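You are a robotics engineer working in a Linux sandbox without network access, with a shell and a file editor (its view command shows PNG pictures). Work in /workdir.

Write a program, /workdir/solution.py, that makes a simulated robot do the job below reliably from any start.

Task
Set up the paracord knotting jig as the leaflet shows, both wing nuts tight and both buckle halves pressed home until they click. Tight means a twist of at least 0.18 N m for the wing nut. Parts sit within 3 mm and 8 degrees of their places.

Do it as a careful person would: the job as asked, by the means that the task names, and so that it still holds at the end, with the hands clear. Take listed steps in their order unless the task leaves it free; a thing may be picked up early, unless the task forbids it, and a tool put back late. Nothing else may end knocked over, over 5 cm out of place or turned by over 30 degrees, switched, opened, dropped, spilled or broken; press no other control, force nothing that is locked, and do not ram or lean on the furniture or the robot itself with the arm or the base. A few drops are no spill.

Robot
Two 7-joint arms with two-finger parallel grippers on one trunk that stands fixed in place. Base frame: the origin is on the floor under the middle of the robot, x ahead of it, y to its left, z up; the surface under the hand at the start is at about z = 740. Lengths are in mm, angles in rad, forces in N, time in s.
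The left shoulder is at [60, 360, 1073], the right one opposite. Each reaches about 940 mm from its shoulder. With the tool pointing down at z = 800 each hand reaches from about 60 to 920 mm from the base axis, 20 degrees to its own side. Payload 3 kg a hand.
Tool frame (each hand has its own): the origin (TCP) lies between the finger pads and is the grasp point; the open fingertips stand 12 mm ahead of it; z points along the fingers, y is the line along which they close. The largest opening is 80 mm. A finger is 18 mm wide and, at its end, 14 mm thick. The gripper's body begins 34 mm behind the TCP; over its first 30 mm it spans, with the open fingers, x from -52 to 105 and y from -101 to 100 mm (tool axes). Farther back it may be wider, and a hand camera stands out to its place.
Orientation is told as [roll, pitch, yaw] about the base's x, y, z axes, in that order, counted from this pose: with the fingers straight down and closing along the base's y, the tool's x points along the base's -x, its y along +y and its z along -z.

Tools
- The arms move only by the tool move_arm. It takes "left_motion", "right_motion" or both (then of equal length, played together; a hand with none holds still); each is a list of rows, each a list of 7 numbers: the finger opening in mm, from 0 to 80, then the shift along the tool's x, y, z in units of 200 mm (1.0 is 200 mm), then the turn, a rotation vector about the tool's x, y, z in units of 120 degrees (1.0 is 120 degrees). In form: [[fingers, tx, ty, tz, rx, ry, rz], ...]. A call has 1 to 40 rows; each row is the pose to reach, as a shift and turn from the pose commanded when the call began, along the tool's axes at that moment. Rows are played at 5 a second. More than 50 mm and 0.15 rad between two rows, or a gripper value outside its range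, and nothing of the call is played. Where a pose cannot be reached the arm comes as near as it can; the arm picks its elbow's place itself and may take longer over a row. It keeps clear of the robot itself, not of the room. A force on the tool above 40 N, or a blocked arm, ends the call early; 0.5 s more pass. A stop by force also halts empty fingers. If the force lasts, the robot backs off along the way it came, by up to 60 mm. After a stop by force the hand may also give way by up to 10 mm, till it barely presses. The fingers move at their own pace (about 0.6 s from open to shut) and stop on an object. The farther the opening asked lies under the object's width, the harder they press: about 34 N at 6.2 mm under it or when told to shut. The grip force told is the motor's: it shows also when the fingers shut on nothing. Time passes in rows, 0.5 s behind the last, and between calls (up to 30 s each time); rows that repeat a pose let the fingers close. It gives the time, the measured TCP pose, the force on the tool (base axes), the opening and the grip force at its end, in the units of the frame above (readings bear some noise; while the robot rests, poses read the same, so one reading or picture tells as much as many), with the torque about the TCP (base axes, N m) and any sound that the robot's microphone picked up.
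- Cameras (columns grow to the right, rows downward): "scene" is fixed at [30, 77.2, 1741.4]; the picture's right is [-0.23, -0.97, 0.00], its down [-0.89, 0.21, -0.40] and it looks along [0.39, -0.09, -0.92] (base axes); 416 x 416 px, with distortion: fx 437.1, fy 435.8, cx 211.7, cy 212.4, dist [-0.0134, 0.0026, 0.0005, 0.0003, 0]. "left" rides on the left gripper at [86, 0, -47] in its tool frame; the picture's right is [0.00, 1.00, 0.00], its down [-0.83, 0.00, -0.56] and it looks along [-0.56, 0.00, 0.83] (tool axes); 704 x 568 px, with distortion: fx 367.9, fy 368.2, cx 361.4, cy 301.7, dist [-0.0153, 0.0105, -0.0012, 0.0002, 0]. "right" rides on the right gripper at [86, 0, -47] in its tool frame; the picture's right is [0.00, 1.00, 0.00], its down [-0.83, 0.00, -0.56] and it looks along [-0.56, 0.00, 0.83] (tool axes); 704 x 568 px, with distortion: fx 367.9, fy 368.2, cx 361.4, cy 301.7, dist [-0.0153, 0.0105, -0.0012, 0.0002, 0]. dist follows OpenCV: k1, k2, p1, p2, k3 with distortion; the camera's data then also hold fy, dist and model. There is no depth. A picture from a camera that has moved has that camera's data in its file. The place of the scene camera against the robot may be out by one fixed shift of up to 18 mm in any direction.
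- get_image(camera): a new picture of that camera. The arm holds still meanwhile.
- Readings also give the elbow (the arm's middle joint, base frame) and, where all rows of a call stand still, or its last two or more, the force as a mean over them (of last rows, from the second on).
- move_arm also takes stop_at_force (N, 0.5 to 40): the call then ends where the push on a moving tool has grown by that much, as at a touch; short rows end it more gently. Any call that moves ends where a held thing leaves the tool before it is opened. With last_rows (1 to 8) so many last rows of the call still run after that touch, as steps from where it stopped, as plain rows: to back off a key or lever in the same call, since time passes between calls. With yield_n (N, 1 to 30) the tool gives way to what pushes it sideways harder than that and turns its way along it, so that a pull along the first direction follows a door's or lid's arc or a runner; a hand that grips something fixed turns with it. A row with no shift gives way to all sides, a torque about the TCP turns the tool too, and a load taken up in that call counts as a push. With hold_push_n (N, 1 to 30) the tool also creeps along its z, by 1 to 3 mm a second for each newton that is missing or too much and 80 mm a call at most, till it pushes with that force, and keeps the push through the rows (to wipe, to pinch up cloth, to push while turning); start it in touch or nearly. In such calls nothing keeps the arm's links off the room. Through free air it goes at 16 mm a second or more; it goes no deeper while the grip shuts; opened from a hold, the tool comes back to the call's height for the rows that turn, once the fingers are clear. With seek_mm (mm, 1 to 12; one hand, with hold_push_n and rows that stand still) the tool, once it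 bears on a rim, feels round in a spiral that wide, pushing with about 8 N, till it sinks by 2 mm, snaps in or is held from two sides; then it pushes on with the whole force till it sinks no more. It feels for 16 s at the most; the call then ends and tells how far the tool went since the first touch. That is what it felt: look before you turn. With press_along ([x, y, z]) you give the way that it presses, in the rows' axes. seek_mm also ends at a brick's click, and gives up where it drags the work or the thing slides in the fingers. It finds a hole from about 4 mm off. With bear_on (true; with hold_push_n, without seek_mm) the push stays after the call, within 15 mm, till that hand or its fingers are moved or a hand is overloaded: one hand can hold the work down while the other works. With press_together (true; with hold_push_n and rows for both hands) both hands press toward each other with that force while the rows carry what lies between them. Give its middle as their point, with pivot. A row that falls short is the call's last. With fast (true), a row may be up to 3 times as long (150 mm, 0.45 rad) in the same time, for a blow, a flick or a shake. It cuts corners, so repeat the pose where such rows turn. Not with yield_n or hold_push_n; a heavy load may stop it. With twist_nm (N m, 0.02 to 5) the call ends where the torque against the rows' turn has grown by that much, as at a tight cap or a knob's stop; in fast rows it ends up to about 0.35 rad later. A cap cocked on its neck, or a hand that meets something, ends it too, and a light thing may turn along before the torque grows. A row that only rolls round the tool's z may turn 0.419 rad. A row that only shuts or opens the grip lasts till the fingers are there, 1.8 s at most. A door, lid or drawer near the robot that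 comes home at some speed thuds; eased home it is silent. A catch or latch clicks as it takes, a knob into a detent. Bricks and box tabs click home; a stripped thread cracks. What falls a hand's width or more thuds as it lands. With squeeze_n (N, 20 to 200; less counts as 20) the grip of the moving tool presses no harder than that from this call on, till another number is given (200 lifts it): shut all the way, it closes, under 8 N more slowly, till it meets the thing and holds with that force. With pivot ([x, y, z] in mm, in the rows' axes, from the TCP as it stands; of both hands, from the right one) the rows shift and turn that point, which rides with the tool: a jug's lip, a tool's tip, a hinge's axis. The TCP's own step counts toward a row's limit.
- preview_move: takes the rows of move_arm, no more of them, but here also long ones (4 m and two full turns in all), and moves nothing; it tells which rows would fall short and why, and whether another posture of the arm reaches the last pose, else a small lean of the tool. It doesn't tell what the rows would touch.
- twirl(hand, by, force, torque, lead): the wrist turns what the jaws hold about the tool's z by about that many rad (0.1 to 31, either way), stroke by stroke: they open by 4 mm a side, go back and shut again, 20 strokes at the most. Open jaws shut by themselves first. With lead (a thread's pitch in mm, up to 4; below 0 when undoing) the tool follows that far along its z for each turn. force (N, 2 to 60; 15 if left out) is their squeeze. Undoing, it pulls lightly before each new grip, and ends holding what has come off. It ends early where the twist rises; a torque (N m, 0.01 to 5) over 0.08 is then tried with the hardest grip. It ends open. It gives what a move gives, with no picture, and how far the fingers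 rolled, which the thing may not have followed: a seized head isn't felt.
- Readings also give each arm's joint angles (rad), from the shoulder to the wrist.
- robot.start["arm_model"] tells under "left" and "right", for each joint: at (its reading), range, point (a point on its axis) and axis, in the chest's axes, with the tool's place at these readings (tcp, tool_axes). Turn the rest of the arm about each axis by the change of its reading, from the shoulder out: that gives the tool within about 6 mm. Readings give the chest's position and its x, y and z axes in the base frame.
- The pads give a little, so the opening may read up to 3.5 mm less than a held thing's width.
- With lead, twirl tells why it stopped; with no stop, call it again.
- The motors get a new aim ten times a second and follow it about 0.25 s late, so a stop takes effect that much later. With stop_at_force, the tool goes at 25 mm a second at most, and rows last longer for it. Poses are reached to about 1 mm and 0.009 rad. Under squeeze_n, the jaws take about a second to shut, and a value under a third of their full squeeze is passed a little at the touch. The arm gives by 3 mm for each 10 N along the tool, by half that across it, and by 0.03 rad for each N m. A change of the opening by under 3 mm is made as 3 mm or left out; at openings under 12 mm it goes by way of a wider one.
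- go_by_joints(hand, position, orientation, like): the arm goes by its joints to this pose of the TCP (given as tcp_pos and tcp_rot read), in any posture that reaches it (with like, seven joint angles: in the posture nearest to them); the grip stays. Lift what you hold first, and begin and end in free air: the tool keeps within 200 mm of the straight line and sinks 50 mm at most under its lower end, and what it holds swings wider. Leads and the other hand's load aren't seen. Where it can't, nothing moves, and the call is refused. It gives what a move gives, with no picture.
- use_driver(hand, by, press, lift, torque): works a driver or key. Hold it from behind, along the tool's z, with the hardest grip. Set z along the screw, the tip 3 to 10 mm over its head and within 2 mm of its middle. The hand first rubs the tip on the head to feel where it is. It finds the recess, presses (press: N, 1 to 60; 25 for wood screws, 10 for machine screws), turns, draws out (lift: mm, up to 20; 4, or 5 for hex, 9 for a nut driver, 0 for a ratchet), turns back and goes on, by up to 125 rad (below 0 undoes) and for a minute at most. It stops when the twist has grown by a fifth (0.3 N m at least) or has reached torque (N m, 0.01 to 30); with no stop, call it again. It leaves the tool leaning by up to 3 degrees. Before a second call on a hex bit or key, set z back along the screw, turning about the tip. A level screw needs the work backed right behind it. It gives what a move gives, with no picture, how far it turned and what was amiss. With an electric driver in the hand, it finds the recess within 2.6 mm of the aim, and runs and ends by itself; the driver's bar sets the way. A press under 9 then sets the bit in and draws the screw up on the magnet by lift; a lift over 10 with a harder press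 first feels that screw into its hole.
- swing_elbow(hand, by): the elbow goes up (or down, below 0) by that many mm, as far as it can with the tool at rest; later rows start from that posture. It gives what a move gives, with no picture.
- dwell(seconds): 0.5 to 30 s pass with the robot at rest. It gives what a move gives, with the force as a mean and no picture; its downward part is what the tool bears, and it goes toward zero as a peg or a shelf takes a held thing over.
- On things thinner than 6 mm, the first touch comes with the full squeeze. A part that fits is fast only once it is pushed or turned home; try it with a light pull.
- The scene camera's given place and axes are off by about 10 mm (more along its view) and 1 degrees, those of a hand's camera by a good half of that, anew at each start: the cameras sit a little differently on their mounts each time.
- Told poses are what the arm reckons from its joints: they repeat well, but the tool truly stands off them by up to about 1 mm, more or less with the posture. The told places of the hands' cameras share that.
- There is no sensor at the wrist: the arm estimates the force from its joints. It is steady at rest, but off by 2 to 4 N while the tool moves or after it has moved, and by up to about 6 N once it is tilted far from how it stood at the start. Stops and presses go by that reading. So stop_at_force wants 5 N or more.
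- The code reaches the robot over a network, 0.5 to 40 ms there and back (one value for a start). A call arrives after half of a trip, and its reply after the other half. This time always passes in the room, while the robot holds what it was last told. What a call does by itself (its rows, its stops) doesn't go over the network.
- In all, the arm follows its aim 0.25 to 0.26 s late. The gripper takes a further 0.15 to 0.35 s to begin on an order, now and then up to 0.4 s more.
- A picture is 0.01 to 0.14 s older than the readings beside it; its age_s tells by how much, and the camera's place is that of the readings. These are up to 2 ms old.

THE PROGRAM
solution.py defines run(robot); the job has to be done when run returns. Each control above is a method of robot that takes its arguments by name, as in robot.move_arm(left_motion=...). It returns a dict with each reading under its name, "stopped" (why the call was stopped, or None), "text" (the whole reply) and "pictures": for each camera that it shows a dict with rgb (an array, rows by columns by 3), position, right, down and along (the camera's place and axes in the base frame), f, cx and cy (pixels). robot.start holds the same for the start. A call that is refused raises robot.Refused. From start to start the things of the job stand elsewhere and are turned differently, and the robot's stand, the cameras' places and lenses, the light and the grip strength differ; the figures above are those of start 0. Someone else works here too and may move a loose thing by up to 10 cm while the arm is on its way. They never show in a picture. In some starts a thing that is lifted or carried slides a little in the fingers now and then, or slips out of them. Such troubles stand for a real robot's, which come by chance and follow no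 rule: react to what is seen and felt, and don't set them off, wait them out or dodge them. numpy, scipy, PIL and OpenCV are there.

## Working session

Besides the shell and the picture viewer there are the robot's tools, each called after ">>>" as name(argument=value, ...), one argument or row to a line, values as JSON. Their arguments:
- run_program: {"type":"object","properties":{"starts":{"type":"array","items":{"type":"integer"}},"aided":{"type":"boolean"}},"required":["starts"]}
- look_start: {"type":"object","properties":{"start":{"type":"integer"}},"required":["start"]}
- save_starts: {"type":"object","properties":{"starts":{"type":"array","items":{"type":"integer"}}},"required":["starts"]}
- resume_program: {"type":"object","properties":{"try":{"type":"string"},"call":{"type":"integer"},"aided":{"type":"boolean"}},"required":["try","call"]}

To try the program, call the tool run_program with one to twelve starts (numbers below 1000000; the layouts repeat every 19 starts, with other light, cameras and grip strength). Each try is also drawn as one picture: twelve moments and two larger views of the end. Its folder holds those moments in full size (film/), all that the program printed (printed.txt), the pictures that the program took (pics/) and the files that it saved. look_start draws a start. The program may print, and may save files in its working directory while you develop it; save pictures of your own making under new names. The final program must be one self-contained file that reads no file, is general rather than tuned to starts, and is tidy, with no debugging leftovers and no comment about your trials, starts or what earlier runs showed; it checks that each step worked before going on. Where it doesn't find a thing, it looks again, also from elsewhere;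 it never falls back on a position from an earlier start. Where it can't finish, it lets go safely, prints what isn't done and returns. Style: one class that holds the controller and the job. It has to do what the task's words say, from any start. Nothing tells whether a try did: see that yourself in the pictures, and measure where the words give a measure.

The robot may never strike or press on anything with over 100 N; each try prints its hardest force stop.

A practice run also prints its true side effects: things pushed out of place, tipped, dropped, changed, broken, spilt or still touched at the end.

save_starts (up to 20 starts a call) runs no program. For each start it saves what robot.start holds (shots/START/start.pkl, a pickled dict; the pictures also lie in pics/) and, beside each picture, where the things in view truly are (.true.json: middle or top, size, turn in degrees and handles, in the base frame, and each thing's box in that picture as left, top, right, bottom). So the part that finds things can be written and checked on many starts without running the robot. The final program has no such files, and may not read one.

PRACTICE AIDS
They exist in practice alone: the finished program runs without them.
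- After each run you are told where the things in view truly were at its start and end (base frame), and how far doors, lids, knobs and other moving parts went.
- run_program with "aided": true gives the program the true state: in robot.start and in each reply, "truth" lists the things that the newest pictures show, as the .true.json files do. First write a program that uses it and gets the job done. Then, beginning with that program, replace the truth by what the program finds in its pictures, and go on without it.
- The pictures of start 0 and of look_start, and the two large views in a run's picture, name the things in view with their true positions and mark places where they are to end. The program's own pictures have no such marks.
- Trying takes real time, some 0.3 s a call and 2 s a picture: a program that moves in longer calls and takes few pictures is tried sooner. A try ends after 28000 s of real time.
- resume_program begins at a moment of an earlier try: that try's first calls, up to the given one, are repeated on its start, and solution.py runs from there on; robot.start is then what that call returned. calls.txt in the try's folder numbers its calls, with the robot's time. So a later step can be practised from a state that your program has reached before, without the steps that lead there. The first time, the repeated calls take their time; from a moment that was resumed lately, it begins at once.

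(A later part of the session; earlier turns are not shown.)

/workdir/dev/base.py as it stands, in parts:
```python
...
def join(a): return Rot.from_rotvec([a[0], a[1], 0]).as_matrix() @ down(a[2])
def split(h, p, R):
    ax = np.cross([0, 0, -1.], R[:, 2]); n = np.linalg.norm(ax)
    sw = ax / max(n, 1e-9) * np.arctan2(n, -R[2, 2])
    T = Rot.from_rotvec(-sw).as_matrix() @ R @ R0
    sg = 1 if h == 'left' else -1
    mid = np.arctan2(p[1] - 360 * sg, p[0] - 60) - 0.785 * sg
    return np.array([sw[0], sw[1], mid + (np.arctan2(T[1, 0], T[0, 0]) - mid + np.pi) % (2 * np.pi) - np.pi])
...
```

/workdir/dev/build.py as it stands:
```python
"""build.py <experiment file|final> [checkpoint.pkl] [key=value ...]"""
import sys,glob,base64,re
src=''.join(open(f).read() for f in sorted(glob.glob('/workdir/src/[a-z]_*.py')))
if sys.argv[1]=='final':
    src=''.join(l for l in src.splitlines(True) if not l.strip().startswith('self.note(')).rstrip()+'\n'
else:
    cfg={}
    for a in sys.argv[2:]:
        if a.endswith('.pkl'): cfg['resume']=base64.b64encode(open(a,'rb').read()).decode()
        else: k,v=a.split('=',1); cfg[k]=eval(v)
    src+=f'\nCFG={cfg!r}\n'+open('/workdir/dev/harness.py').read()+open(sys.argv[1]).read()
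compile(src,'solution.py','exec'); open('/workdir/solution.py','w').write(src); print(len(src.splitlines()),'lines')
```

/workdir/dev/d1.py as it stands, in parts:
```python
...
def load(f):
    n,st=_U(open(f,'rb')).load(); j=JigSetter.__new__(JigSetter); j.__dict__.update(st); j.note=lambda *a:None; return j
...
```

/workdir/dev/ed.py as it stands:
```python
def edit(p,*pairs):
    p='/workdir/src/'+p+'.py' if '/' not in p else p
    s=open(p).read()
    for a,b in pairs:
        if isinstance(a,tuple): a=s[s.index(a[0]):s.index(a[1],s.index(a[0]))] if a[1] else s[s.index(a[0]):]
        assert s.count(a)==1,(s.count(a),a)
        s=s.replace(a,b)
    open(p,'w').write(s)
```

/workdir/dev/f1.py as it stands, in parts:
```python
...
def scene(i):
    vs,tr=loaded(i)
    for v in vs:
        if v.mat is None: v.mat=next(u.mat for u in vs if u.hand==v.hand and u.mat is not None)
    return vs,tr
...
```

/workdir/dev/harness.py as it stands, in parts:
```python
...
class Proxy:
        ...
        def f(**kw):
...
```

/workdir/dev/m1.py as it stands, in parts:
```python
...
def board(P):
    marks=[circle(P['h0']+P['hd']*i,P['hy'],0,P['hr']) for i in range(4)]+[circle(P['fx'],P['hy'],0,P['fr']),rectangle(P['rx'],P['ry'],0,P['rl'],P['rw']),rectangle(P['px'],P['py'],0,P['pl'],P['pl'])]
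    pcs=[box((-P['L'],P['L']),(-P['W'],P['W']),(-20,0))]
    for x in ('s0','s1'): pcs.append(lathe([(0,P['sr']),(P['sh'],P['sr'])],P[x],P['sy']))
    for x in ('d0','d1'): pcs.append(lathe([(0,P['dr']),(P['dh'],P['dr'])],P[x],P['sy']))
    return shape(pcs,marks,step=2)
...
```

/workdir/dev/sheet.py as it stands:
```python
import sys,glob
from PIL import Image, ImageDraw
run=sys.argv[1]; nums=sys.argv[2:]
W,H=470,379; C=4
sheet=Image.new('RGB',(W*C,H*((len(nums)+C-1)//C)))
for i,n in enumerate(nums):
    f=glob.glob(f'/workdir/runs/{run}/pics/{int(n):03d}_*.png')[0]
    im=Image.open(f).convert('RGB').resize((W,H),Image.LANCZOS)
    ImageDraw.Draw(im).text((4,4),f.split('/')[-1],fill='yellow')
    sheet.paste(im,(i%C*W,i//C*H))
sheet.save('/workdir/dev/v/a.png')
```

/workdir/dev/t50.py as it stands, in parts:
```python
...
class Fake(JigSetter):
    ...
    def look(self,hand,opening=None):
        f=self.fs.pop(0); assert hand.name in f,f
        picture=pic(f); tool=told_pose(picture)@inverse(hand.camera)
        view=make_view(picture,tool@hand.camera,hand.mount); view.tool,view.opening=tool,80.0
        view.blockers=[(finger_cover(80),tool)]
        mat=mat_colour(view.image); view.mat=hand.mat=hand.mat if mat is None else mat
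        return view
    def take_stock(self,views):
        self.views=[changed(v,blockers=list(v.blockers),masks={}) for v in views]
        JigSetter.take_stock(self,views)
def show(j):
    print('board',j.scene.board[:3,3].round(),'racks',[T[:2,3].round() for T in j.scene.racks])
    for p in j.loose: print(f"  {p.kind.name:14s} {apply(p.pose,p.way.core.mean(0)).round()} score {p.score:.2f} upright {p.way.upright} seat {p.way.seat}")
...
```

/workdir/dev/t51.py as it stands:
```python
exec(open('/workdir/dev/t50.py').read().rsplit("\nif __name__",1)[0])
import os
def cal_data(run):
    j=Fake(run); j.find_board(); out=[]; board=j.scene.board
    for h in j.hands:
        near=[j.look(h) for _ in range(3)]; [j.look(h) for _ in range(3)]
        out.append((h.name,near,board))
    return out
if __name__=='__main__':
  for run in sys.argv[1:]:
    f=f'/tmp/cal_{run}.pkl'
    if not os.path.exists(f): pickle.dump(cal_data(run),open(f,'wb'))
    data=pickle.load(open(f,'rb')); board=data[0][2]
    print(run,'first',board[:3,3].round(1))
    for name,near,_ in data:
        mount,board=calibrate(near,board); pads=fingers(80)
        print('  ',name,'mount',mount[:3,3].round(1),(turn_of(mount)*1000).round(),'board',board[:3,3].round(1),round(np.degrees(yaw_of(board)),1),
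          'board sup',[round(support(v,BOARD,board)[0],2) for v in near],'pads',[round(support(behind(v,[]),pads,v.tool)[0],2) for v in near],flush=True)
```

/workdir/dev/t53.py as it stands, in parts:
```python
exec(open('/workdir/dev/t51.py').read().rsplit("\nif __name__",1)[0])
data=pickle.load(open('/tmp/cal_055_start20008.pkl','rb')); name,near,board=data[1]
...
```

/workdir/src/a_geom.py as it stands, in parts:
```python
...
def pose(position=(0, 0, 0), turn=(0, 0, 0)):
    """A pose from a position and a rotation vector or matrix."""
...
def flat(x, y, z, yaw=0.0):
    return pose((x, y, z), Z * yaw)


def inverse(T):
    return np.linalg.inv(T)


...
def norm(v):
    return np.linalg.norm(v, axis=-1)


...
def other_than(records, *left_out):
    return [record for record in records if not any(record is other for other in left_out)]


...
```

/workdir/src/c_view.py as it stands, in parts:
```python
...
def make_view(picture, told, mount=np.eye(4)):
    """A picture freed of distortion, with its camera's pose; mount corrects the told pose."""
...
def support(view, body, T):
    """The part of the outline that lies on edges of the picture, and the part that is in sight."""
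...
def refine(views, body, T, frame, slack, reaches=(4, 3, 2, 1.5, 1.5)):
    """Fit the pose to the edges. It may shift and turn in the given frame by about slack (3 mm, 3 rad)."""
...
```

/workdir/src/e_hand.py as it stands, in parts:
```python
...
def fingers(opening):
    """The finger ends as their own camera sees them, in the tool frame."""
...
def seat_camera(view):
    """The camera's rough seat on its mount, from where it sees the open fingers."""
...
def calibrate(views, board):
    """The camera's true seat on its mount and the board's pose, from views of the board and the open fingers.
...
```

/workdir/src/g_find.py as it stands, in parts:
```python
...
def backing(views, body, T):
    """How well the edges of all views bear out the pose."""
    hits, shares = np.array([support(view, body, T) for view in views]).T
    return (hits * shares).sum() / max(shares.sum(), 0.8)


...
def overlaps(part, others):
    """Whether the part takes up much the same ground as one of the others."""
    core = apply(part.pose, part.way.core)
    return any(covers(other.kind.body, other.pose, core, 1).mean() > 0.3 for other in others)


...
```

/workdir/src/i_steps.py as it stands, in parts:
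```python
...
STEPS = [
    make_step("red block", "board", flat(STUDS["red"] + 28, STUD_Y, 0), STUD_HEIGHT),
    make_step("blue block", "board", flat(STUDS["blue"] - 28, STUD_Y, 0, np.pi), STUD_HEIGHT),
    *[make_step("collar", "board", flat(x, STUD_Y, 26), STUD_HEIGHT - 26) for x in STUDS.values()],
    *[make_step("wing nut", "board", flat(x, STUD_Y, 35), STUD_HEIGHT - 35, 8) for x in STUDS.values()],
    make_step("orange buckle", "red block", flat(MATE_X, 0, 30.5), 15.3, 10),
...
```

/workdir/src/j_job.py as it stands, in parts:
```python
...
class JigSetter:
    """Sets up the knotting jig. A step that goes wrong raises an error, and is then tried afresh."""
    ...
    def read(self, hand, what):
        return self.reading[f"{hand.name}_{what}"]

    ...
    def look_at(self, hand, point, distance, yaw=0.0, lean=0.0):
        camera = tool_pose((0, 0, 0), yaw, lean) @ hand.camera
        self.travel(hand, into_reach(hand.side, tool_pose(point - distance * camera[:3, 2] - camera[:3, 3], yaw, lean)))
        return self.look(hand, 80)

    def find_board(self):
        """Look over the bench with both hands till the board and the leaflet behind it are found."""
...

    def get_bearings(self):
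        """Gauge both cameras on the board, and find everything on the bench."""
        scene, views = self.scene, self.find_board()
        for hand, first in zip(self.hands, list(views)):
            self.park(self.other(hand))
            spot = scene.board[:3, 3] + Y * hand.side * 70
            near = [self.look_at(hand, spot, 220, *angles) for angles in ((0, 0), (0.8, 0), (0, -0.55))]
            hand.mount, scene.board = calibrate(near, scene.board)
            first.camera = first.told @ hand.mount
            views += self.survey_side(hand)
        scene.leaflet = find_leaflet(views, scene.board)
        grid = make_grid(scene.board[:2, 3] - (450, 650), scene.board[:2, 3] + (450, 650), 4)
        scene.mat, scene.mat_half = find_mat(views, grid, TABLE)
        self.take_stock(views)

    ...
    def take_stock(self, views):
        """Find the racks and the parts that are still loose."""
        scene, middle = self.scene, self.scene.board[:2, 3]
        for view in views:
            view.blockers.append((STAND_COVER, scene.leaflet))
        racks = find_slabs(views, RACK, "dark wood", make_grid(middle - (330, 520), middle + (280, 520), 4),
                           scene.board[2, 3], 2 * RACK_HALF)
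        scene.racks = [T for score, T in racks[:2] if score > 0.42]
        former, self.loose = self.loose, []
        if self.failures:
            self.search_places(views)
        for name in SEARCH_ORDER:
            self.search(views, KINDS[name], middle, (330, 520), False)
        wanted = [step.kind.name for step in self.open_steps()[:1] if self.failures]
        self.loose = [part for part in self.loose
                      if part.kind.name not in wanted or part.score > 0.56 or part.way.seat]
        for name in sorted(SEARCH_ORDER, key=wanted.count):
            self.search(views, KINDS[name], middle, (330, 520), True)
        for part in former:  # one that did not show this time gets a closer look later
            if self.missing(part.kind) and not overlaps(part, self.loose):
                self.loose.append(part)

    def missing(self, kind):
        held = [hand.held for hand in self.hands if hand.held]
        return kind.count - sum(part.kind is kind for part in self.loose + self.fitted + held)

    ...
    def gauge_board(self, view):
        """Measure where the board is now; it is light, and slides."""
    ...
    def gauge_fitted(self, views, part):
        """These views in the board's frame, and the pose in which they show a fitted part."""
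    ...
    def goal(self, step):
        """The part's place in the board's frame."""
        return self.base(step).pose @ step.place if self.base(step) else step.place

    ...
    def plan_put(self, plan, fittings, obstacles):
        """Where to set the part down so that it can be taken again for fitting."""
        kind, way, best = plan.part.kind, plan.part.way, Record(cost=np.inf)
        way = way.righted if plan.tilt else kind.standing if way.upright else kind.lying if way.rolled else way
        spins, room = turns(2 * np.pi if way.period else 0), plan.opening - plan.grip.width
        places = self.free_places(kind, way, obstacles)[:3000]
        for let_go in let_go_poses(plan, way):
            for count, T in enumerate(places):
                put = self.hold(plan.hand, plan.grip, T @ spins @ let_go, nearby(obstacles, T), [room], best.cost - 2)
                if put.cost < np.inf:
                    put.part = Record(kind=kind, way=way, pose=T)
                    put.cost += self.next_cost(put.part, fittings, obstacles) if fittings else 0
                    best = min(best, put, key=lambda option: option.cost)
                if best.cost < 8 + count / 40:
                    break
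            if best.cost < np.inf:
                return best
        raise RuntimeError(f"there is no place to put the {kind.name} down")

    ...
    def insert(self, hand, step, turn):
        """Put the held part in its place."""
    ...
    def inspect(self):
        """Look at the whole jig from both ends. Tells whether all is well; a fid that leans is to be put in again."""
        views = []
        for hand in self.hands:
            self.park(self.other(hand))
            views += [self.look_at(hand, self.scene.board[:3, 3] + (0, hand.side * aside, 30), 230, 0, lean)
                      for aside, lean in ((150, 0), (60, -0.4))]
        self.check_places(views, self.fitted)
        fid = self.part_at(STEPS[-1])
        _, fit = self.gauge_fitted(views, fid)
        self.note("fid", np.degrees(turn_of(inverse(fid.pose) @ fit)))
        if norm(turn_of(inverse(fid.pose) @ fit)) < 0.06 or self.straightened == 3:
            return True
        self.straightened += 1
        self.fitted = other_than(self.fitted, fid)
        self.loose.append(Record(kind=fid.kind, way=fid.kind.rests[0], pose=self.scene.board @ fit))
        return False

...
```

```bash
cd /workdir && python - <<'EOF'
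import sys; sys.path.insert(0,'dev')
from ed import edit
edit('j_job',
 ('''    def get_bearings(self):
''','''    def gauge_camera(self, hand):
        """Find how the hand's camera sits on its mount; if the views leave doubt, again from other places."""
        fits = []
        for aside in (70, 20, 120):
            spot = self.scene.board[:3, 3] + Y * hand.side * aside
            near = [self.look_at(hand, spot, 220, *angles) for angles in ((0, 0), (0.8, 0), (0, -0.55))]
            fits.append(calibrate(near, self.scene.board))
            if fits[-1][0] > 0.42:
                break
        _, hand.mount, self.scene.board = max(fits, key=lambda fit: fit[0])

    def get_bearings(self):
'''),
 ('''            spot = scene.board[:3, 3] + Y * hand.side * 70
            near = [self.look_at(hand, spot, 220, *angles) for angles in ((0, 0), (0.8, 0), (0, -0.55))]
            hand.mount, scene.board = calibrate(near, scene.board)
''','''            self.gauge_camera(hand)
'''),
 ('''        for part in former:  # one that did not show this time gets a closer look later
            if self.missing(part.kind) and not overlaps(part, self.loose):
                self.loose.append(part)
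''','''        for part in former:  # one that showed poorly this time, or not at all, gets a closer look later
            vague = [fit for fit in other_than(self.loose, *former) if fit.kind is part.kind
                     and fit.score < min(part.score, 0.45) and norm((fit.pose - part.pose)[:2, 3]) < 50]
            others = other_than(self.loose, *vague[:1])
            if (vague or self.missing(part.kind)) and not overlaps(part, others):
                self.loose = others + [part]
'''),
 ("put.part = Record(kind=kind, way=way, pose=T)","put.part = Record(kind=kind, score=0.0, pose=T, way=way)"),
 ("Record(kind=fid.kind, way=fid.kind.rests[0], pose=self.scene.board @ fit)","Record(kind=fid.kind, score=0.0, pose=self.scene.board @ fit, way=fid.kind.rests[0])"))
s=open('dev/t51.py').read().replace("mount,board=calibrate(near,board)","sc,mount,board=calibrate(near,board)").replace("print('  ',name,","print('  ',name,round(sc,2),")
open('dev/t51.py','w').write(s)
EOF
grep -n "self.loose.append\|self.loose +=\|self.loose = " src/j_job.py; awk 'length>120' src/*.py
export OMP_NUM_THREADS=1 OPENBLAS_NUM_THREADS=1; (python dev/t51.py 055_start2000{1,2,3,4,5,6} > /tmp/o2.txt &) ; time python dev/t51.py 055_start2000{7,8,9} 055_start2001{0,1,2} | sed 's/np.float64//g'; sleep 8; cat /tmp/o2.txt | sed 's/np.float64//g'
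```

```text
235:        former, self.loose = self.loose, []
241:        self.loose = [part for part in self.loose
250:                self.loose = others + [part]
275:        self.loose += distinct(fits, 0.33 if thorough else 0.36)[:count]
293:                    self.loose.append(fit)
309:        self.loose = other_than(self.loose, part)
594:        self.loose = other_than(self.loose, part)
624:        self.loose.append(put.part)
852:        self.loose.append(Record(kind=fid.kind, score=0.0, pose=self.scene.board @ fit, way=fid.kind.rests[0]))
055_start20007 first [559.6 -26.5 760. ]
   left 0.6 mount [ 6.6  6.8 -0.4] [11.  6.  4.] board [560.  -25.  759.8] -90.0 board sup [(0.79), (0.44), (0.61)] pads [(0.61), (0.61), (0.57)]
   right 0.58 mount [0.7 1.3 2. ] [  8.  12. -11.] board [560.4 -24.6 760.5] -89.9 board sup [(0.67), (0.57), (0.77)] pads [(0.55), (0.61), (0.57)]
055_start20008 first [521.1 134.1 760. ]
   left 0.63 mount [-0.5  3.4  5.2] [-3. 10. 10.] board [521.3 134.4 759.5] -90.8 board sup [(0.83), (0.66), (0.75)] pads [(0.63), (0.64), (0.63)]
   right 0.57 mount [ -1.   -2.2 -24.7] [ 6. -3.  2.] board [522.1 135.4 760.2] -90.7 board sup [(0.83), (0.82), (0.84)] pads [(0.57), (0.59), (0.53)]
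055_start20009 first [559.9 -23.7 760. ]
   left 0.57 mount [ 0.7 -4.7  9.4] [ 2. -1. -2.] board [559.4 -25.7 759.9] -90.1 board sup [(0.77), (0.41), (0.56)] pads [(0.56), (0.57), (0.56)]
   right 0.61 mount [ 2.  -3.3  2.6] [  8. -17.   1.] board [560.2 -24.6 759.9] -89.9 board sup [(0.84), (0.65), (0.7)] pads [(0.61), (0.66), (0.57)]
055_start20010 first [609.6 -74.  760. ]
   left 0.63 mount [-2.7  3.7 -1.1] [  3.  -2. -10.] board [610.2 -74.6 759.8] -89.9 board sup [(0.81), (0.8), (0.85)] pads [(0.63), (0.64), (0.63)]
   right 0.62 mount [-4.1 -6.1 -2.9] [ 2. -2.  8.] board [610.5 -74.9 760.3] -90.0 board sup [(0.78), (0.79), (0.86)] pads [(0.62), (0.64), (0.59)]
055_start20011 first [559.5 -24.8 760. ]
   left 0.58 mount [-9.   0.2  8.8] [-3. 15.  1.] board [560.2 -25.1 760. ] -90.0 board sup [(0.69), (0.76), (0.71)] pads [(0.58), (0.59), (0.57)]
   right 0.55 mount [-1.3 -3.1  4.9] [ 6. -6.  4.] board [559.9 -25.5 760.2] -90.1 board sup [(0.75), (0.5), (0.62)] pads [(0.53), (0.61), (0.52)]
055_start20012 first [509.   25.1 760. ]
   left 0.58 mount [-3.   0.2 -5.2] [-2.  4. -5.] board [510.4  25.7 759.9] -89.9 board sup [(0.71), (0.52), (0.84)] pads [(0.59), (0.6), (0.55)]
   right 0.55 mount [-1.8  1.8 -3.7] [ 2.  1. -1.] board [510.7  24.6 760.1] -90.0 board sup [(0.79), (0.63), (0.73)] pads [(0.53), (0.55), (0.58)]
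055_start20001 first [509.  -24.9 760. ]
   left 0.64 mount [ 0.2 -0.9  2.6] [-2. -1. -9.] board [510.1 -25.2 760.1] -90.0 board sup [(0.79), (0.48), (0.68)] pads [(0.65), (0.63), (0.64)]
   right 0.58 mount [-0.6  5.  -0.3] [ 9.  0. -4.] board [509.9 -25.  759.5] -89.9 board sup [(0.82), (0.63), (0.79)] pads [(0.6), (0.63), (0.53)]
055_start20002 first [546.1  -3.9 760. ]
   left 0.63 mount [ 0.6 -1.4 -4. ] [  3. -14.  -5.] board [547.4  -5.  760.1] 88.3 board sup [(0.76), (0.67), (0.8)] pads [(0.63), (0.66), (0.59)]
   right 0.5 mount [-1.9  6.5 -3.3] [ 8. -3.  9.] board [547.4  -4.9 760.6] 88.3 board sup [(0.69), (0.66), (0.76)] pads [(0.49), (0.51), (0.51)]
055_start20003 first [496.7  88.7 760. ]
   left 0.55 mount [-3.2 10.6 -3.6] [12. -3.  1.] board [496.4  89.3 759.6] 93.5 board sup [(0.81), (0.71), (0.74)] pads [(0.57), (0.54), (0.54)]
   right 0.57 mount [-0.1  2.3 -7.6] [ 5.  7. -5.] board [496.6  89.7 759.7] 93.5 board sup [(0.65), (0.61), (0.85)] pads [(0.56), (0.6), (0.56)]
055_start20004 first [708.2  25.8 760. ]
   left 0.59 mount [-0.6  6.   2.8] [ 2. -7.  5.] board [709.6  25.3 759.9] -90.0 board sup [(0.77), (0.58), (0.62)] pads [(0.57), (0.59), (0.61)]
   right 0.58 mount [-4.4  0.9  4. ] [ 1. -4.  5.] board [710.6  25.  760.6] -90.0 board sup [(0.71), (0.73), (0.69)] pads [(0.55), (0.57), (0.61)]
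055_start20005 first [509.3  23.1 760. ]
   left 0.58 mount [0.4 4.8 3.9] [  3.   4. -15.] board [509.8  24.5 760.2] -90.1 board sup [(0.77), (0.74), (0.78)] pads [(0.62), (0.59), (0.54)]
   right 0.6 mount [ 1.1  4.9 -0.2] [-3. -1. -6.] board [510.7  25.5 761. ] -89.9 board sup [(0.65), (0.82), (0.74)] pads [(0.59), (0.6), (0.61)]
055_start20006 first [509.4  23.5 760. ]
   left 0.52 mount [ -0.6   3.9 -11.4] [-2.  8.  1.] board [510.6  24.9 760.3] -90.0 board sup [(0.47), (0.6), (0.81)] pads [(0.52), (0.52), (0.51)]
   right 0.54 mount [ 4.5  1.8 -0.4] [11.  4.  3.] board [509.8  24.3 758.9] -89.9 board sup [(0.74), (0.37), (0.51)] pads [(0.57), (0.63), (0.56)]
real	0m41.545s
user	0m39.875s
sys	0m1.029s
```

>>> save_starts(
  starts=[30001,30002,30003,30004,30005,30006,30007,30008,30009,30010,30011,30012,30013,30014,30015,30016,30017,30018,30019,30020],
)

```text
shots/30001: start.pkl, pics/000_scene.true.json, pics/000_right.true.json, pics/000_left.true.json
shots/30002: start.pkl, pics/000_scene.true.json, pics/000_right.true.json, pics/000_left.true.json
shots/30003: start.pkl, pics/000_scene.true.json, pics/000_right.true.json, pics/000_left.true.json
shots/30004: start.pkl, pics/000_scene.true.json, pics/000_right.true.json, pics/000_left.true.json
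shots/30005: start.pkl, pics/000_scene.true.json, pics/000_right.true.json, pics/000_left.true.json
shots/30006: start.pkl, pics/000_scene.true.json, pics/000_right.true.json, pics/000_left.true.json
shots/30007: start.pkl, pics/000_scene.true.json, pics/000_right.true.json, pics/000_left.true.json
shots/30008: start.pkl, pics/000_scene.true.json, pics/000_right.true.json, pics/000_left.true.json
shots/30009: start.pkl, pics/000_scene.true.json, pics/000_right.true.json, pics/000_left.true.json
shots/30010: start.pkl, pics/000_scene.true.json, pics/000_right.true.json, pics/000_left.true.json
shots/30011: start.pkl, pics/000_scene.true.json, pics/000_right.true.json, pics/000_left.true.json
shots/30012: start.pkl, pics/000_scene.true.json, pics/000_right.true.json, pics/000_left.true.json
shots/30013: start.pkl, pics/000_scene.true.json, pics/000_right.true.json, pics/000_left.true.json
shots/30014: start.pkl, pics/000_scene.true.json, pics/000_right.true.json, pics/000_left.true.json
shots/30015: start.pkl, pics/000_scene.true.json, pics/000_right.true.json, pics/000_left.true.json
shots/30016: start.pkl, pics/000_scene.true.json, pics/000_right.true.json, pics/000_left.true.json
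shots/30017: start.pkl, pics/000_scene.true.json, pics/000_right.true.json, pics/000_left.true.json
shots/30018: start.pkl, pics/000_scene.true.json, pics/000_right.true.json, pics/000_left.true.json
shots/30019: start.pkl, pics/000_scene.true.json, pics/000_right.true.json, pics/000_left.true.json
shots/30020: start.pkl, pics/000_scene.true.json, pics/000_right.true.json, pics/000_left.true.json
```

>>> save_starts(
  starts=[30021,30022,30023,30024,30025,30026,30027,30028,30029,30030,30031,30032,30033,30034,30035,30036,30037,30038,30039,30040],
)

```text
shots/30021: start.pkl, pics/000_scene.true.json, pics/000_right.true.json, pics/000_left.true.json
shots/30022: start.pkl, pics/000_scene.true.json, pics/000_right.true.json, pics/000_left.true.json
shots/30023: start.pkl, pics/000_scene.true.json, pics/000_right.true.json, pics/000_left.true.json
shots/30024: start.pkl, pics/000_scene.true.json, pics/000_right.true.json, pics/000_left.true.json
shots/30025: start.pkl, pics/000_scene.true.json, pics/000_right.true.json, pics/000_left.true.json
shots/30026: start.pkl, pics/000_scene.true.json, pics/000_right.true.json, pics/000_left.true.json
shots/30027: start.pkl, pics/000_scene.true.json, pics/000_right.true.json, pics/000_left.true.json
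shots/30028: start.pkl, pics/000_scene.true.json, pics/000_right.true.json, pics/000_left.true.json
shots/30029: start.pkl, pics/000_scene.true.json, pics/000_right.true.json, pics/000_left.true.json
shots/30030: start.pkl, pics/000_scene.true.json, pics/000_right.true.json, pics/000_left.true.json
shots/30031: start.pkl, pics/000_scene.true.json, pics/000_right.true.json, pics/000_left.true.json
shots/30032: start.pkl, pics/000_scene.true.json, pics/000_right.true.json, pics/000_left.true.json
shots/30033: start.pkl, pics/000_scene.true.json, pics/000_right.true.json, pics/000_left.true.json
shots/30034: start.pkl, pics/000_scene.true.json, pics/000_right.true.json, pics/000_left.true.json
shots/30035: start.pkl, pics/000_scene.true.json, pics/000_right.true.json, pics/000_left.true.json
shots/30036: start.pkl, pics/000_scene.true.json, pics/000_right.true.json, pics/000_left.true.json
shots/30037: start.pkl, pics/000_scene.true.json, pics/000_right.true.json, pics/000_left.true.json
shots/30038: start.pkl, pics/000_scene.true.json, pics/000_right.true.json, pics/000_left.true.json
shots/30039: start.pkl, pics/000_scene.true.json, pics/000_right.true.json, pics/000_left.true.json
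shots/30040: start.pkl, pics/000_scene.true.json, pics/000_right.true.json, pics/000_left.true.json
```

>>> save_starts(
  starts=[30041,30042,30043,30044,30045,30046,30047,30048,30049,30050,30051,30052,30053,30054,30055,30056,30057,30058,30059,30060],
)

```text
shots/30041: start.pkl, pics/000_scene.true.json, pics/000_right.true.json, pics/000_left.true.json
shots/30042: start.pkl, pics/000_scene.true.json, pics/000_right.true.json, pics/000_left.true.json
shots/30043: start.pkl, pics/000_scene.true.json, pics/000_right.true.json, pics/000_left.true.json
shots/30044: start.pkl, pics/000_scene.true.json, pics/000_right.true.json, pics/000_left.true.json
shots/30045: start.pkl, pics/000_scene.true.json, pics/000_right.true.json, pics/000_left.true.json
shots/30046: start.pkl, pics/000_scene.true.json, pics/000_right.true.json, pics/000_left.true.json
shots/30047: start.pkl, pics/000_scene.true.json, pics/000_right.true.json, pics/000_left.true.json
shots/30048: start.pkl, pics/000_scene.true.json, pics/000_right.true.json, pics/000_left.true.json
shots/30049: start.pkl, pics/000_scene.true.json, pics/000_right.true.json, pics/000_left.true.json
shots/30050: start.pkl, pics/000_scene.true.json, pics/000_right.true.json, pics/000_left.true.json
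shots/30051: start.pkl, pics/000_scene.true.json, pics/000_right.true.json, pics/000_left.true.json
shots/30052: start.pkl, pics/000_scene.true.json, pics/000_right.true.json, pics/000_left.true.json
shots/30053: start.pkl, pics/000_scene.true.json, pics/000_right.true.json, pics/000_left.true.json
shots/30054: start.pkl, pics/000_scene.true.json, pics/000_right.true.json, pics/000_left.true.json
shots/30055: start.pkl, pics/000_scene.true.json, pics/000_right.true.json, pics/000_left.true.json
shots/30056: start.pkl, pics/000_scene.true.json, pics/000_right.true.json, pics/000_left.true.json
shots/30057: start.pkl, pics/000_scene.true.json, pics/000_right.true.json, pics/000_left.true.json
shots/30058: start.pkl, pics/000_scene.true.json, pics/000_right.true.json, pics/000_left.true.json
shots/30059: start.pkl, pics/000_scene.true.json, pics/000_right.true.json, pics/000_left.true.json
shots/30060: start.pkl, pics/000_scene.true.json, pics/000_right.true.json, pics/000_left.true.json
```

```bash
cd /workdir && cat > dev/t56.py <<'EOF'
exec(open('/workdir/dev/t50.py').read().rsplit("\nif __name__",1)[0])
for n in range(int(sys.argv[1]),int(sys.argv[2])):
    st=pickle.load(open(f'shots/{n}/start.pkl','rb')); j=JigSetter(Record(start=st))
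    for h in j.hands:
        p=st['pictures'][h.name]; v=make_view(p,h.aim@h.camera); v.tool,v.opening=h.aim,h.opening
        m=seat_camera(v); print(n,h.name,*m[:3,3].round(1),round(support(v,fingers(v.opening),v.tool)[0],2),round(h.opening,1),*h.camera[:3,3].round(),round(p['f']),round(float(np.mean(p['rgb']))),flush=True)
EOF
export OMP_NUM_THREADS=1 OPENBLAS_NUM_THREADS=1; (python dev/t56.py 30001 30031 > /tmp/o1.txt &) ; time python dev/t56.py 30031 30061 > /tmp/o2.txt; sleep 6; cat /tmp/o1.txt /tmp/o2.txt > /tmp/o3.txt; wc -l /tmp/o3.txt; echo lowest support; sort -k6 -n /tmp/o3.txt | head -8; echo depth; sort -k5 -g /tmp/o3.txt | sed -n '1,5p;116,120p'; awk '{for(i=3;i<6;i++){s[i]+=$i*$i; if($i*$i>m[i])m[i]=$i*$i}} END{for(i=3;i<6;i++)print sqrt(s[i]/NR),sqrt(m[i])}' /tmp/o3.txt
```

```text
120 /tmp/o3.txt
lowest support
30044 left 4.2 3.7 -11.5 0.43 80.0 85.0 -1.0 -47.0 368 99
30006 left 1.1 6.3 -6.4 0.47 80.0 85.0 0.0 -46.0 368 129
30033 right 3.4 5.3 -13.6 0.47 79.9 87.0 -0.0 -47.0 368 128
30050 left 2.2 7.2 -5.6 0.48 80.0 87.0 -1.0 -46.0 368 147
30027 left 3.0 0.9 -8.2 0.49 79.9 86.0 1.0 -46.0 368 109
30056 left 0.6 5.7 -12.0 0.49 80.0 86.0 1.0 -46.0 368 99
30015 left 1.8 9.4 -9.6 0.5 80.0 86.0 -0.0 -45.0 368 104
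30032 right 2.2 11.9 -8.8 0.52 79.9 89.0 1.0 -45.0 368 95
depth
30051 left 0.4 -2.0 -17.7 0.57 79.9 83.0 1.0 -44.0 368 108
30027 right 4.0 1.8 -15.6 0.53 79.9 85.0 -1.0 -46.0 368 108
30055 left -4.7 1.0 -14.0 0.54 80.1 86.0 -1.0 -47.0 368 116
30033 right 3.4 5.3 -13.6 0.47 79.9 87.0 -0.0 -47.0 368 128
30016 left 5.8 -0.7 -12.3 0.56 80.0 85.0 -1.0 -47.0 368 104
30008 left 5.1 0.6 13.4 0.59 79.9 84.0 0.0 -47.0 368 136
30035 left 1.1 -0.7 13.7 0.59 80.0 85.0 1.0 -47.0 368 101
30035 right -2.8 2.8 14.1 0.58 80.0 86.0 -1.0 -47.0 368 123
30019 right 1.3 -7.3 15.2 0.67 80.0 85.0 1.0 -47.0 368 103
30024 left -4.7 3.2 18.6 0.57 80.0 84.0 0.0 -47.0 368 125
3.82802 9.4
3.84507 11.9
6.93847 18.6
real	3m29.324s
user	3m10.397s
sys	0m4.760s
```

```bash
cd /workdir && cat > dev/t57.py <<'EOF'
exec(open('/workdir/dev/t50.py').read().rsplit("\nif __name__",1)[0])
import re
def measure(run,end):
    j=Fake(run); allf=list(j.fs); j.find_board()
    for h in j.hands:
        j.gauge_camera(h); [j.look(h) for _ in range(3)]
    j.fs=allf[-4:]; views=[j.look(j.hands['right' in f]) for f in list(j.fs)]
    j.scene.board=flat(end[0],end[1],760,np.radians(end[2]))
    for st in STEPS: j.fitted.append(Record(kind=st.kind,pose=j.goal(st),step=st,done=True))
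    for v in views: j.gauge_board(v); v.board=j.scene.board
    out=[]
    for p in j.fitted:
        k=p.kind
        if k.name not in ('wing nut','orange buckle','purple buckle','fid'): continue
        seen,fit=j.gauge_fitted(views,p)
        if k.name!='fid':
            yaws=np.arange(0,np.pi,0.1) if k.name=='wing nut' else [0]
            c=sorted([p.pose@flat(0,0,z,a) for z in np.arange(-1,8.1,1.0 if k.name=='wing nut' else 0.5) for a in yaws],key=lambda T:-backing(seen,k.body,T))[:4]
            fit=max([refine(seen,k.body,T,T,[1,1,1,.005,.005,.05]) for T in c],key=lambda T:backing(seen,k.body,T))
        D=inverse(p.pose)@fit
        out.append(f"{k.name.split()[0]} xy {norm(D[:2,3]):.1f} z {D[2,3]:+.1f} tilt {np.degrees(np.arccos(min(D[2,2],1))):.1f} ({backing(seen,k.body,fit):.2f})")
    print(run[4:],' | '.join(out),flush=True)
for a in sys.argv[1:]:
    run,*e=a.split(','); measure(run,[float(x) for x in e])
EOF
export OMP_NUM_THREADS=1 OPENBLAS_NUM_THREADS=1; P=055_start200; (python dev/t57.py ${P}01,504,-35,-89 ${P}02,547,-6,88 ${P}03,494,87,93 ${P}04,710,25,-90 ${P}05,511,21,-89 ${P}06,512,20,-90 > /tmp/o1.txt 2>&1 &) ; time python dev/t57.py ${P}07,557,-24,-90 ${P}08,513,135,-91 ${P}09,560,-27,-89 ${P}10,611,-78,-89 ${P}11,561,-27,-90 ${P}12,511,26,-90 > /tmp/o2.txt 2>&1; sleep 15; cat /tmp/o1.txt /tmp/o2.txt; python dev/sheet.py 055_start20008 629 646 650 704 714 724 783 815 842 891 894 919
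```

```text
start20001 wing xy 0.2 z +0.7 tilt 0.1 (0.60) | wing xy 0.3 z +0.4 tilt 0.0 (0.67) | orange xy 0.3 z -0.5 tilt 0.1 (0.68) | purple xy 0.4 z +1.5 tilt 0.1 (0.59) | fid xy 0.3 z -0.1 tilt 0.1 (0.72)
start20002 wing xy 0.1 z +0.7 tilt 0.1 (0.55) | wing xy 0.3 z +0.3 tilt 0.1 (0.54) | orange xy 0.3 z -0.6 tilt 0.0 (0.56) | purple xy 0.3 z +1.5 tilt 0.1 (0.51) | fid xy 0.4 z -0.2 tilt 0.1 (0.65)
start20003 wing xy 0.2 z +0.2 tilt 0.1 (0.68) | wing xy 0.2 z +0.4 tilt 0.1 (0.61) | orange xy 0.6 z -0.9 tilt 0.2 (0.66) | purple xy 0.5 z +1.1 tilt 0.1 (0.59) | fid xy 0.5 z -0.1 tilt 0.1 (0.80)
start20004 wing xy 0.3 z +0.5 tilt 0.1 (0.54) | wing xy 0.4 z +0.7 tilt 0.1 (0.53) | orange xy 0.3 z -1.4 tilt 0.1 (0.57) | purple xy 0.4 z +1.6 tilt 0.1 (0.51) | fid xy 0.4 z -0.2 tilt 0.3 (0.67)
start20005 wing xy 0.4 z +0.5 tilt 0.0 (0.52) | wing xy 0.3 z +0.9 tilt 0.1 (0.60) | orange xy 0.9 z +1.6 tilt 0.3 (0.58) | purple xy 0.4 z +2.1 tilt 0.1 (0.54) | fid xy 0.6 z -0.1 tilt 0.2 (0.73)
start20006 wing xy 0.2 z +0.8 tilt 0.1 (0.61) | wing xy 0.3 z +0.5 tilt 0.1 (0.68) | orange xy 0.4 z -1.6 tilt 0.1 (0.60) | purple xy 0.6 z +1.1 tilt 0.1 (0.60) | fid xy 0.3 z -0.3 tilt 0.2 (0.76)
start20007 wing xy 0.2 z +0.5 tilt 0.0 (0.63) | wing xy 0.4 z +0.8 tilt 0.1 (0.60) | orange xy 0.2 z -0.1 tilt 0.1 (0.68) | purple xy 0.6 z +1.6 tilt 0.1 (0.57) | fid xy 0.8 z -0.1 tilt 0.2 (0.70)
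start20008 wing xy 0.4 z +0.1 tilt 0.1 (0.66) | wing xy 0.4 z +0.5 tilt 0.0 (0.64) | orange xy 1.4 z +0.1 tilt 0.3 (0.69) | purple xy 1.7 z +1.2 tilt 0.1 (0.56) | fid xy 0.6 z -0.2 tilt 0.0 (0.74)
start20009 wing xy 0.1 z +0.4 tilt 0.1 (0.54) | wing xy 0.2 z +0.5 tilt 0.1 (0.66) | orange xy 0.1 z -0.2 tilt 0.2 (0.65) | purple xy 0.5 z +1.3 tilt 0.0 (0.55) | fid xy 0.7 z -0.3 tilt 0.1 (0.72)
start20010 wing xy 0.3 z +0.2 tilt 0.1 (0.65) | wing xy 0.2 z +0.5 tilt 0.0 (0.63) | orange xy 0.7 z +0.4 tilt 0.2 (0.67) | purple xy 0.4 z +1.5 tilt 0.0 (0.58) | fid xy 0.1 z -0.1 tilt 0.2 (0.73)
start20011 wing xy 0.2 z +0.4 tilt 0.0 (0.50) | wing xy 0.3 z +0.8 tilt 0.1 (0.54) | orange xy 0.7 z +0.0 tilt 0.1 (0.58) | purple xy 0.5 z +1.4 tilt 0.2 (0.50) | fid xy 0.3 z -0.3 tilt 0.2 (0.63)
start20012 wing xy 0.4 z +0.1 tilt 0.0 (0.65) | wing xy 0.2 z +0.5 tilt 0.0 (0.66) | orange xy 0.3 z -0.1 tilt 0.3 (0.66) | purple xy 0.6 z +1.2 tilt 0.1 (0.58) | fid xy 0.8 z -0.3 tilt 0.1 (0.73)
real	4m33.898s
user	4m20.604s
sys	0m3.027s
```

View /workdir/dev/v/a.png

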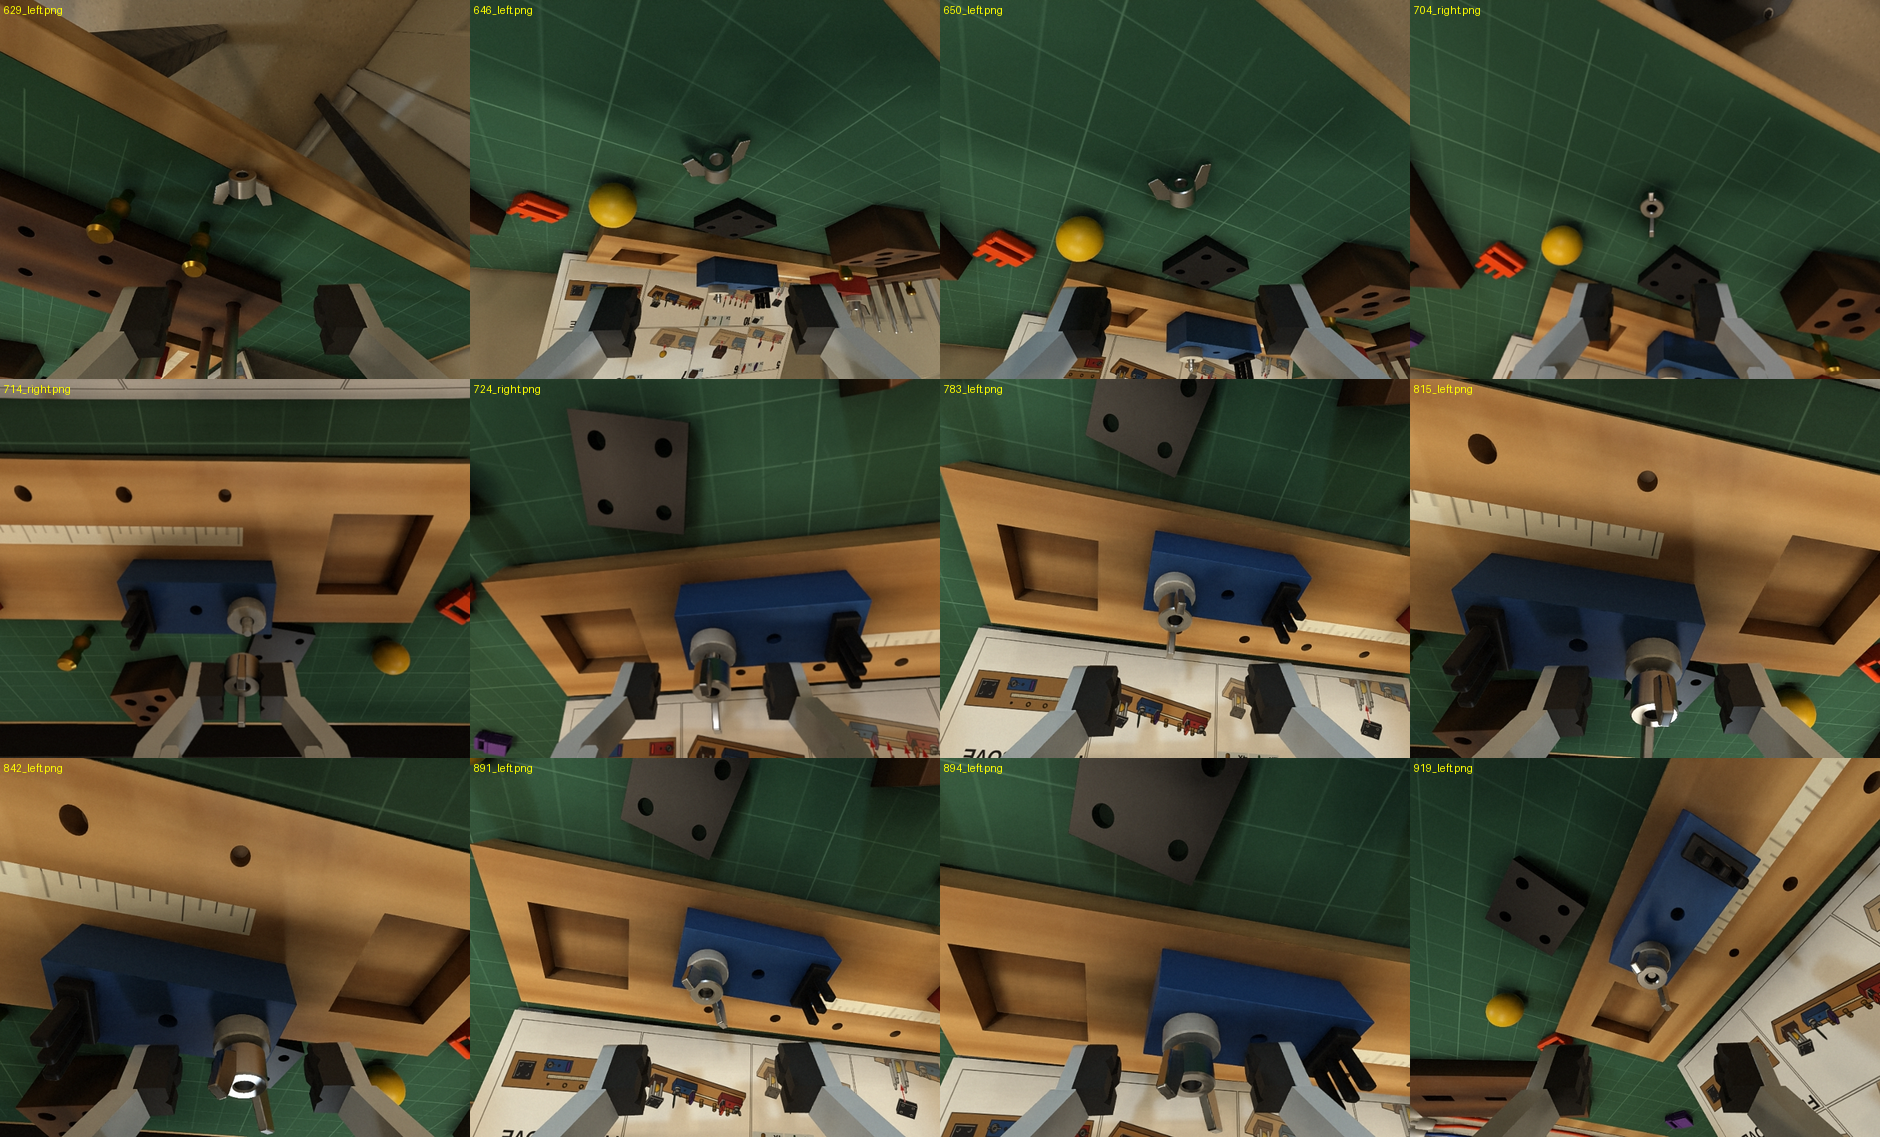

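```bash
cd /workdir && cat > dev/t58.py <<'EOF'
exec(open('/workdir/dev/t50.py').read().rsplit("\nif __name__",1)[0])
run='055_start20011'; j=Fake(run); allf=list(j.fs); j.get_bearings()
for st in STEPS[:7]:
    j.fitted.append(Record(kind=st.kind,pose=j.goal(st),step=st,done=True)); j.loose=other_than(j.loose,next(p for p in j.loose if p.kind is st.kind))
i=[k for k,f in enumerate(allf) if f.split('/')[-1].startswith('526_')][0]; j.fs=allf[i:i+8]; j.failures=1
vs=[j.look(h) for h in j.hands for _ in range(4)]; j.gauge_board(vs[-1]); j.take_stock(vs); show(j)
EOF
export OMP_NUM_THREADS=1 OPENBLAS_NUM_THREADS=1; time python dev/t58.py; python dev/build.py final; awk 'length>120' solution.py; diff /tmp/final_v1.py solution.py; cp solution.py /tmp/final_v2.py
```

```text
board [562. -28. 760.] racks [array([ 608., -295.]), array([485., 275.])]
  rod block      [374. -37. 758.] score 0.77 upright True seat 0.0
  spacer         [462. -67. 745.] score 0.65 upright True seat 0.0
  ball           [ 634. -357.  754.] score 0.61 upright True seat 0.0
  purple buckle  [ 339. -407.  745.] score 0.67 upright False seat 0.0
  peg            [607. 365. 761.] score 0.57 upright True seat 0.0
  peg            [687. 336. 761.] score 0.55 upright True seat 0.0
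  peg            [423.  99. 761.] score 0.55 upright True seat 0.0
  peg            [432. 139. 761.] score 0.53 upright True seat 0.0
  rod            [510. 299. 829.] score 0.56 upright True seat 15
  rod            [560. 299. 829.] score 0.55 upright True seat 15
  rod            [510. 251. 829.] score 0.54 upright True seat 15
  rod            [560. 250. 829.] score 0.50 upright True seat 15
  fid            [ 681. -270.  780.] score 0.69 upright True seat 15
2064 lines
489c489
<     tries = [moved(view.tool, sight * depth) for depth in np.arange(-24, 24.1, 1.2)]
---
>     tries = [moved(view.tool, sight * depth) for depth in np.arange(-33, 45, 1.2)]
491c491
<              for _, T in sweep(bare, pads, tries, 18, (right, down), 2.0)[:8]]
---
>              for _, T in sweep(bare, pads, tries, 24, (right, down), 2.0)[:8]]
499c499,501
<     """The camera's true seat on its mount and the board's pose, from views of the board and the open fingers."""
---
>     """The camera's true seat on its mount and the board's pose, from views of the board and the open fingers.
> 
>     Before them it gives how well the views bear them out."""
521c523
<     for view in views:
---
>     for view in views + bare:
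523c525,526
<     return mount, board
---
>     pads_shown = np.mean([support(view, pads, view.tool)[0] for view in bare])
>     return min(pads_shown, backing(views, BOARD, board)), mount, board
1301a1305,1315
>     def gauge_camera(self, hand):
>         """Find how the hand's camera sits on its mount; if the views leave doubt, again from other places."""
>         fits = []
>         for aside in (70, 20, 120):
>             spot = self.scene.board[:3, 3] + Y * hand.side * aside
>             near = [self.look_at(hand, spot, 220, *angles) for angles in ((0, 0), (0.8, 0), (0, -0.55))]
>             fits.append(calibrate(near, self.scene.board))
>             if fits[-1][0] > 0.42:
>                 break
>         _, hand.mount, self.scene.board = max(fits, key=lambda fit: fit[0])
> 
1307,1309c1321
<             spot = scene.board[:3, 3] + Y * hand.side * 70
<             near = [self.look_at(hand, spot, 220, *angles) for angles in ((0, 0), (0.8, 0), (0, -0.55))]
<             hand.mount, scene.board = calibrate(near, scene.board)
---
>             self.gauge_camera(hand)
1344,1346c1356,1361
<         for part in former:  # one that did not show this time gets a closer look later
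<             if self.missing(part.kind) and not overlaps(part, self.loose):
<                 self.loose.append(part)
---
>         for part in former:  # one that showed poorly this time, or not at all, gets a closer look later
>             vague = [fit for fit in other_than(self.loose, *former) if fit.kind is part.kind
>                      and fit.score < min(part.score, 0.45) and norm((fit.pose - part.pose)[:2, 3]) < 50]
>             others = other_than(self.loose, *vague[:1])
>             if (vague or self.missing(part.kind)) and not overlaps(part, others):
>                 self.loose = others + [part]
1616c1631
<                     put.part = Record(kind=kind, way=way, pose=T)
---
>                     put.part = Record(kind=kind, score=0.0, pose=T, way=way)
1930c1945
<         self.loose.append(Record(kind=fid.kind, way=fid.kind.rests[0], pose=self.scene.board @ fit))
---
>         self.loose.append(Record(kind=fid.kind, score=0.0, pose=self.scene.board @ fit, way=fid.kind.rests[0]))
real	1m34.657s
user	1m35.286s
sys	0m1.256s
```

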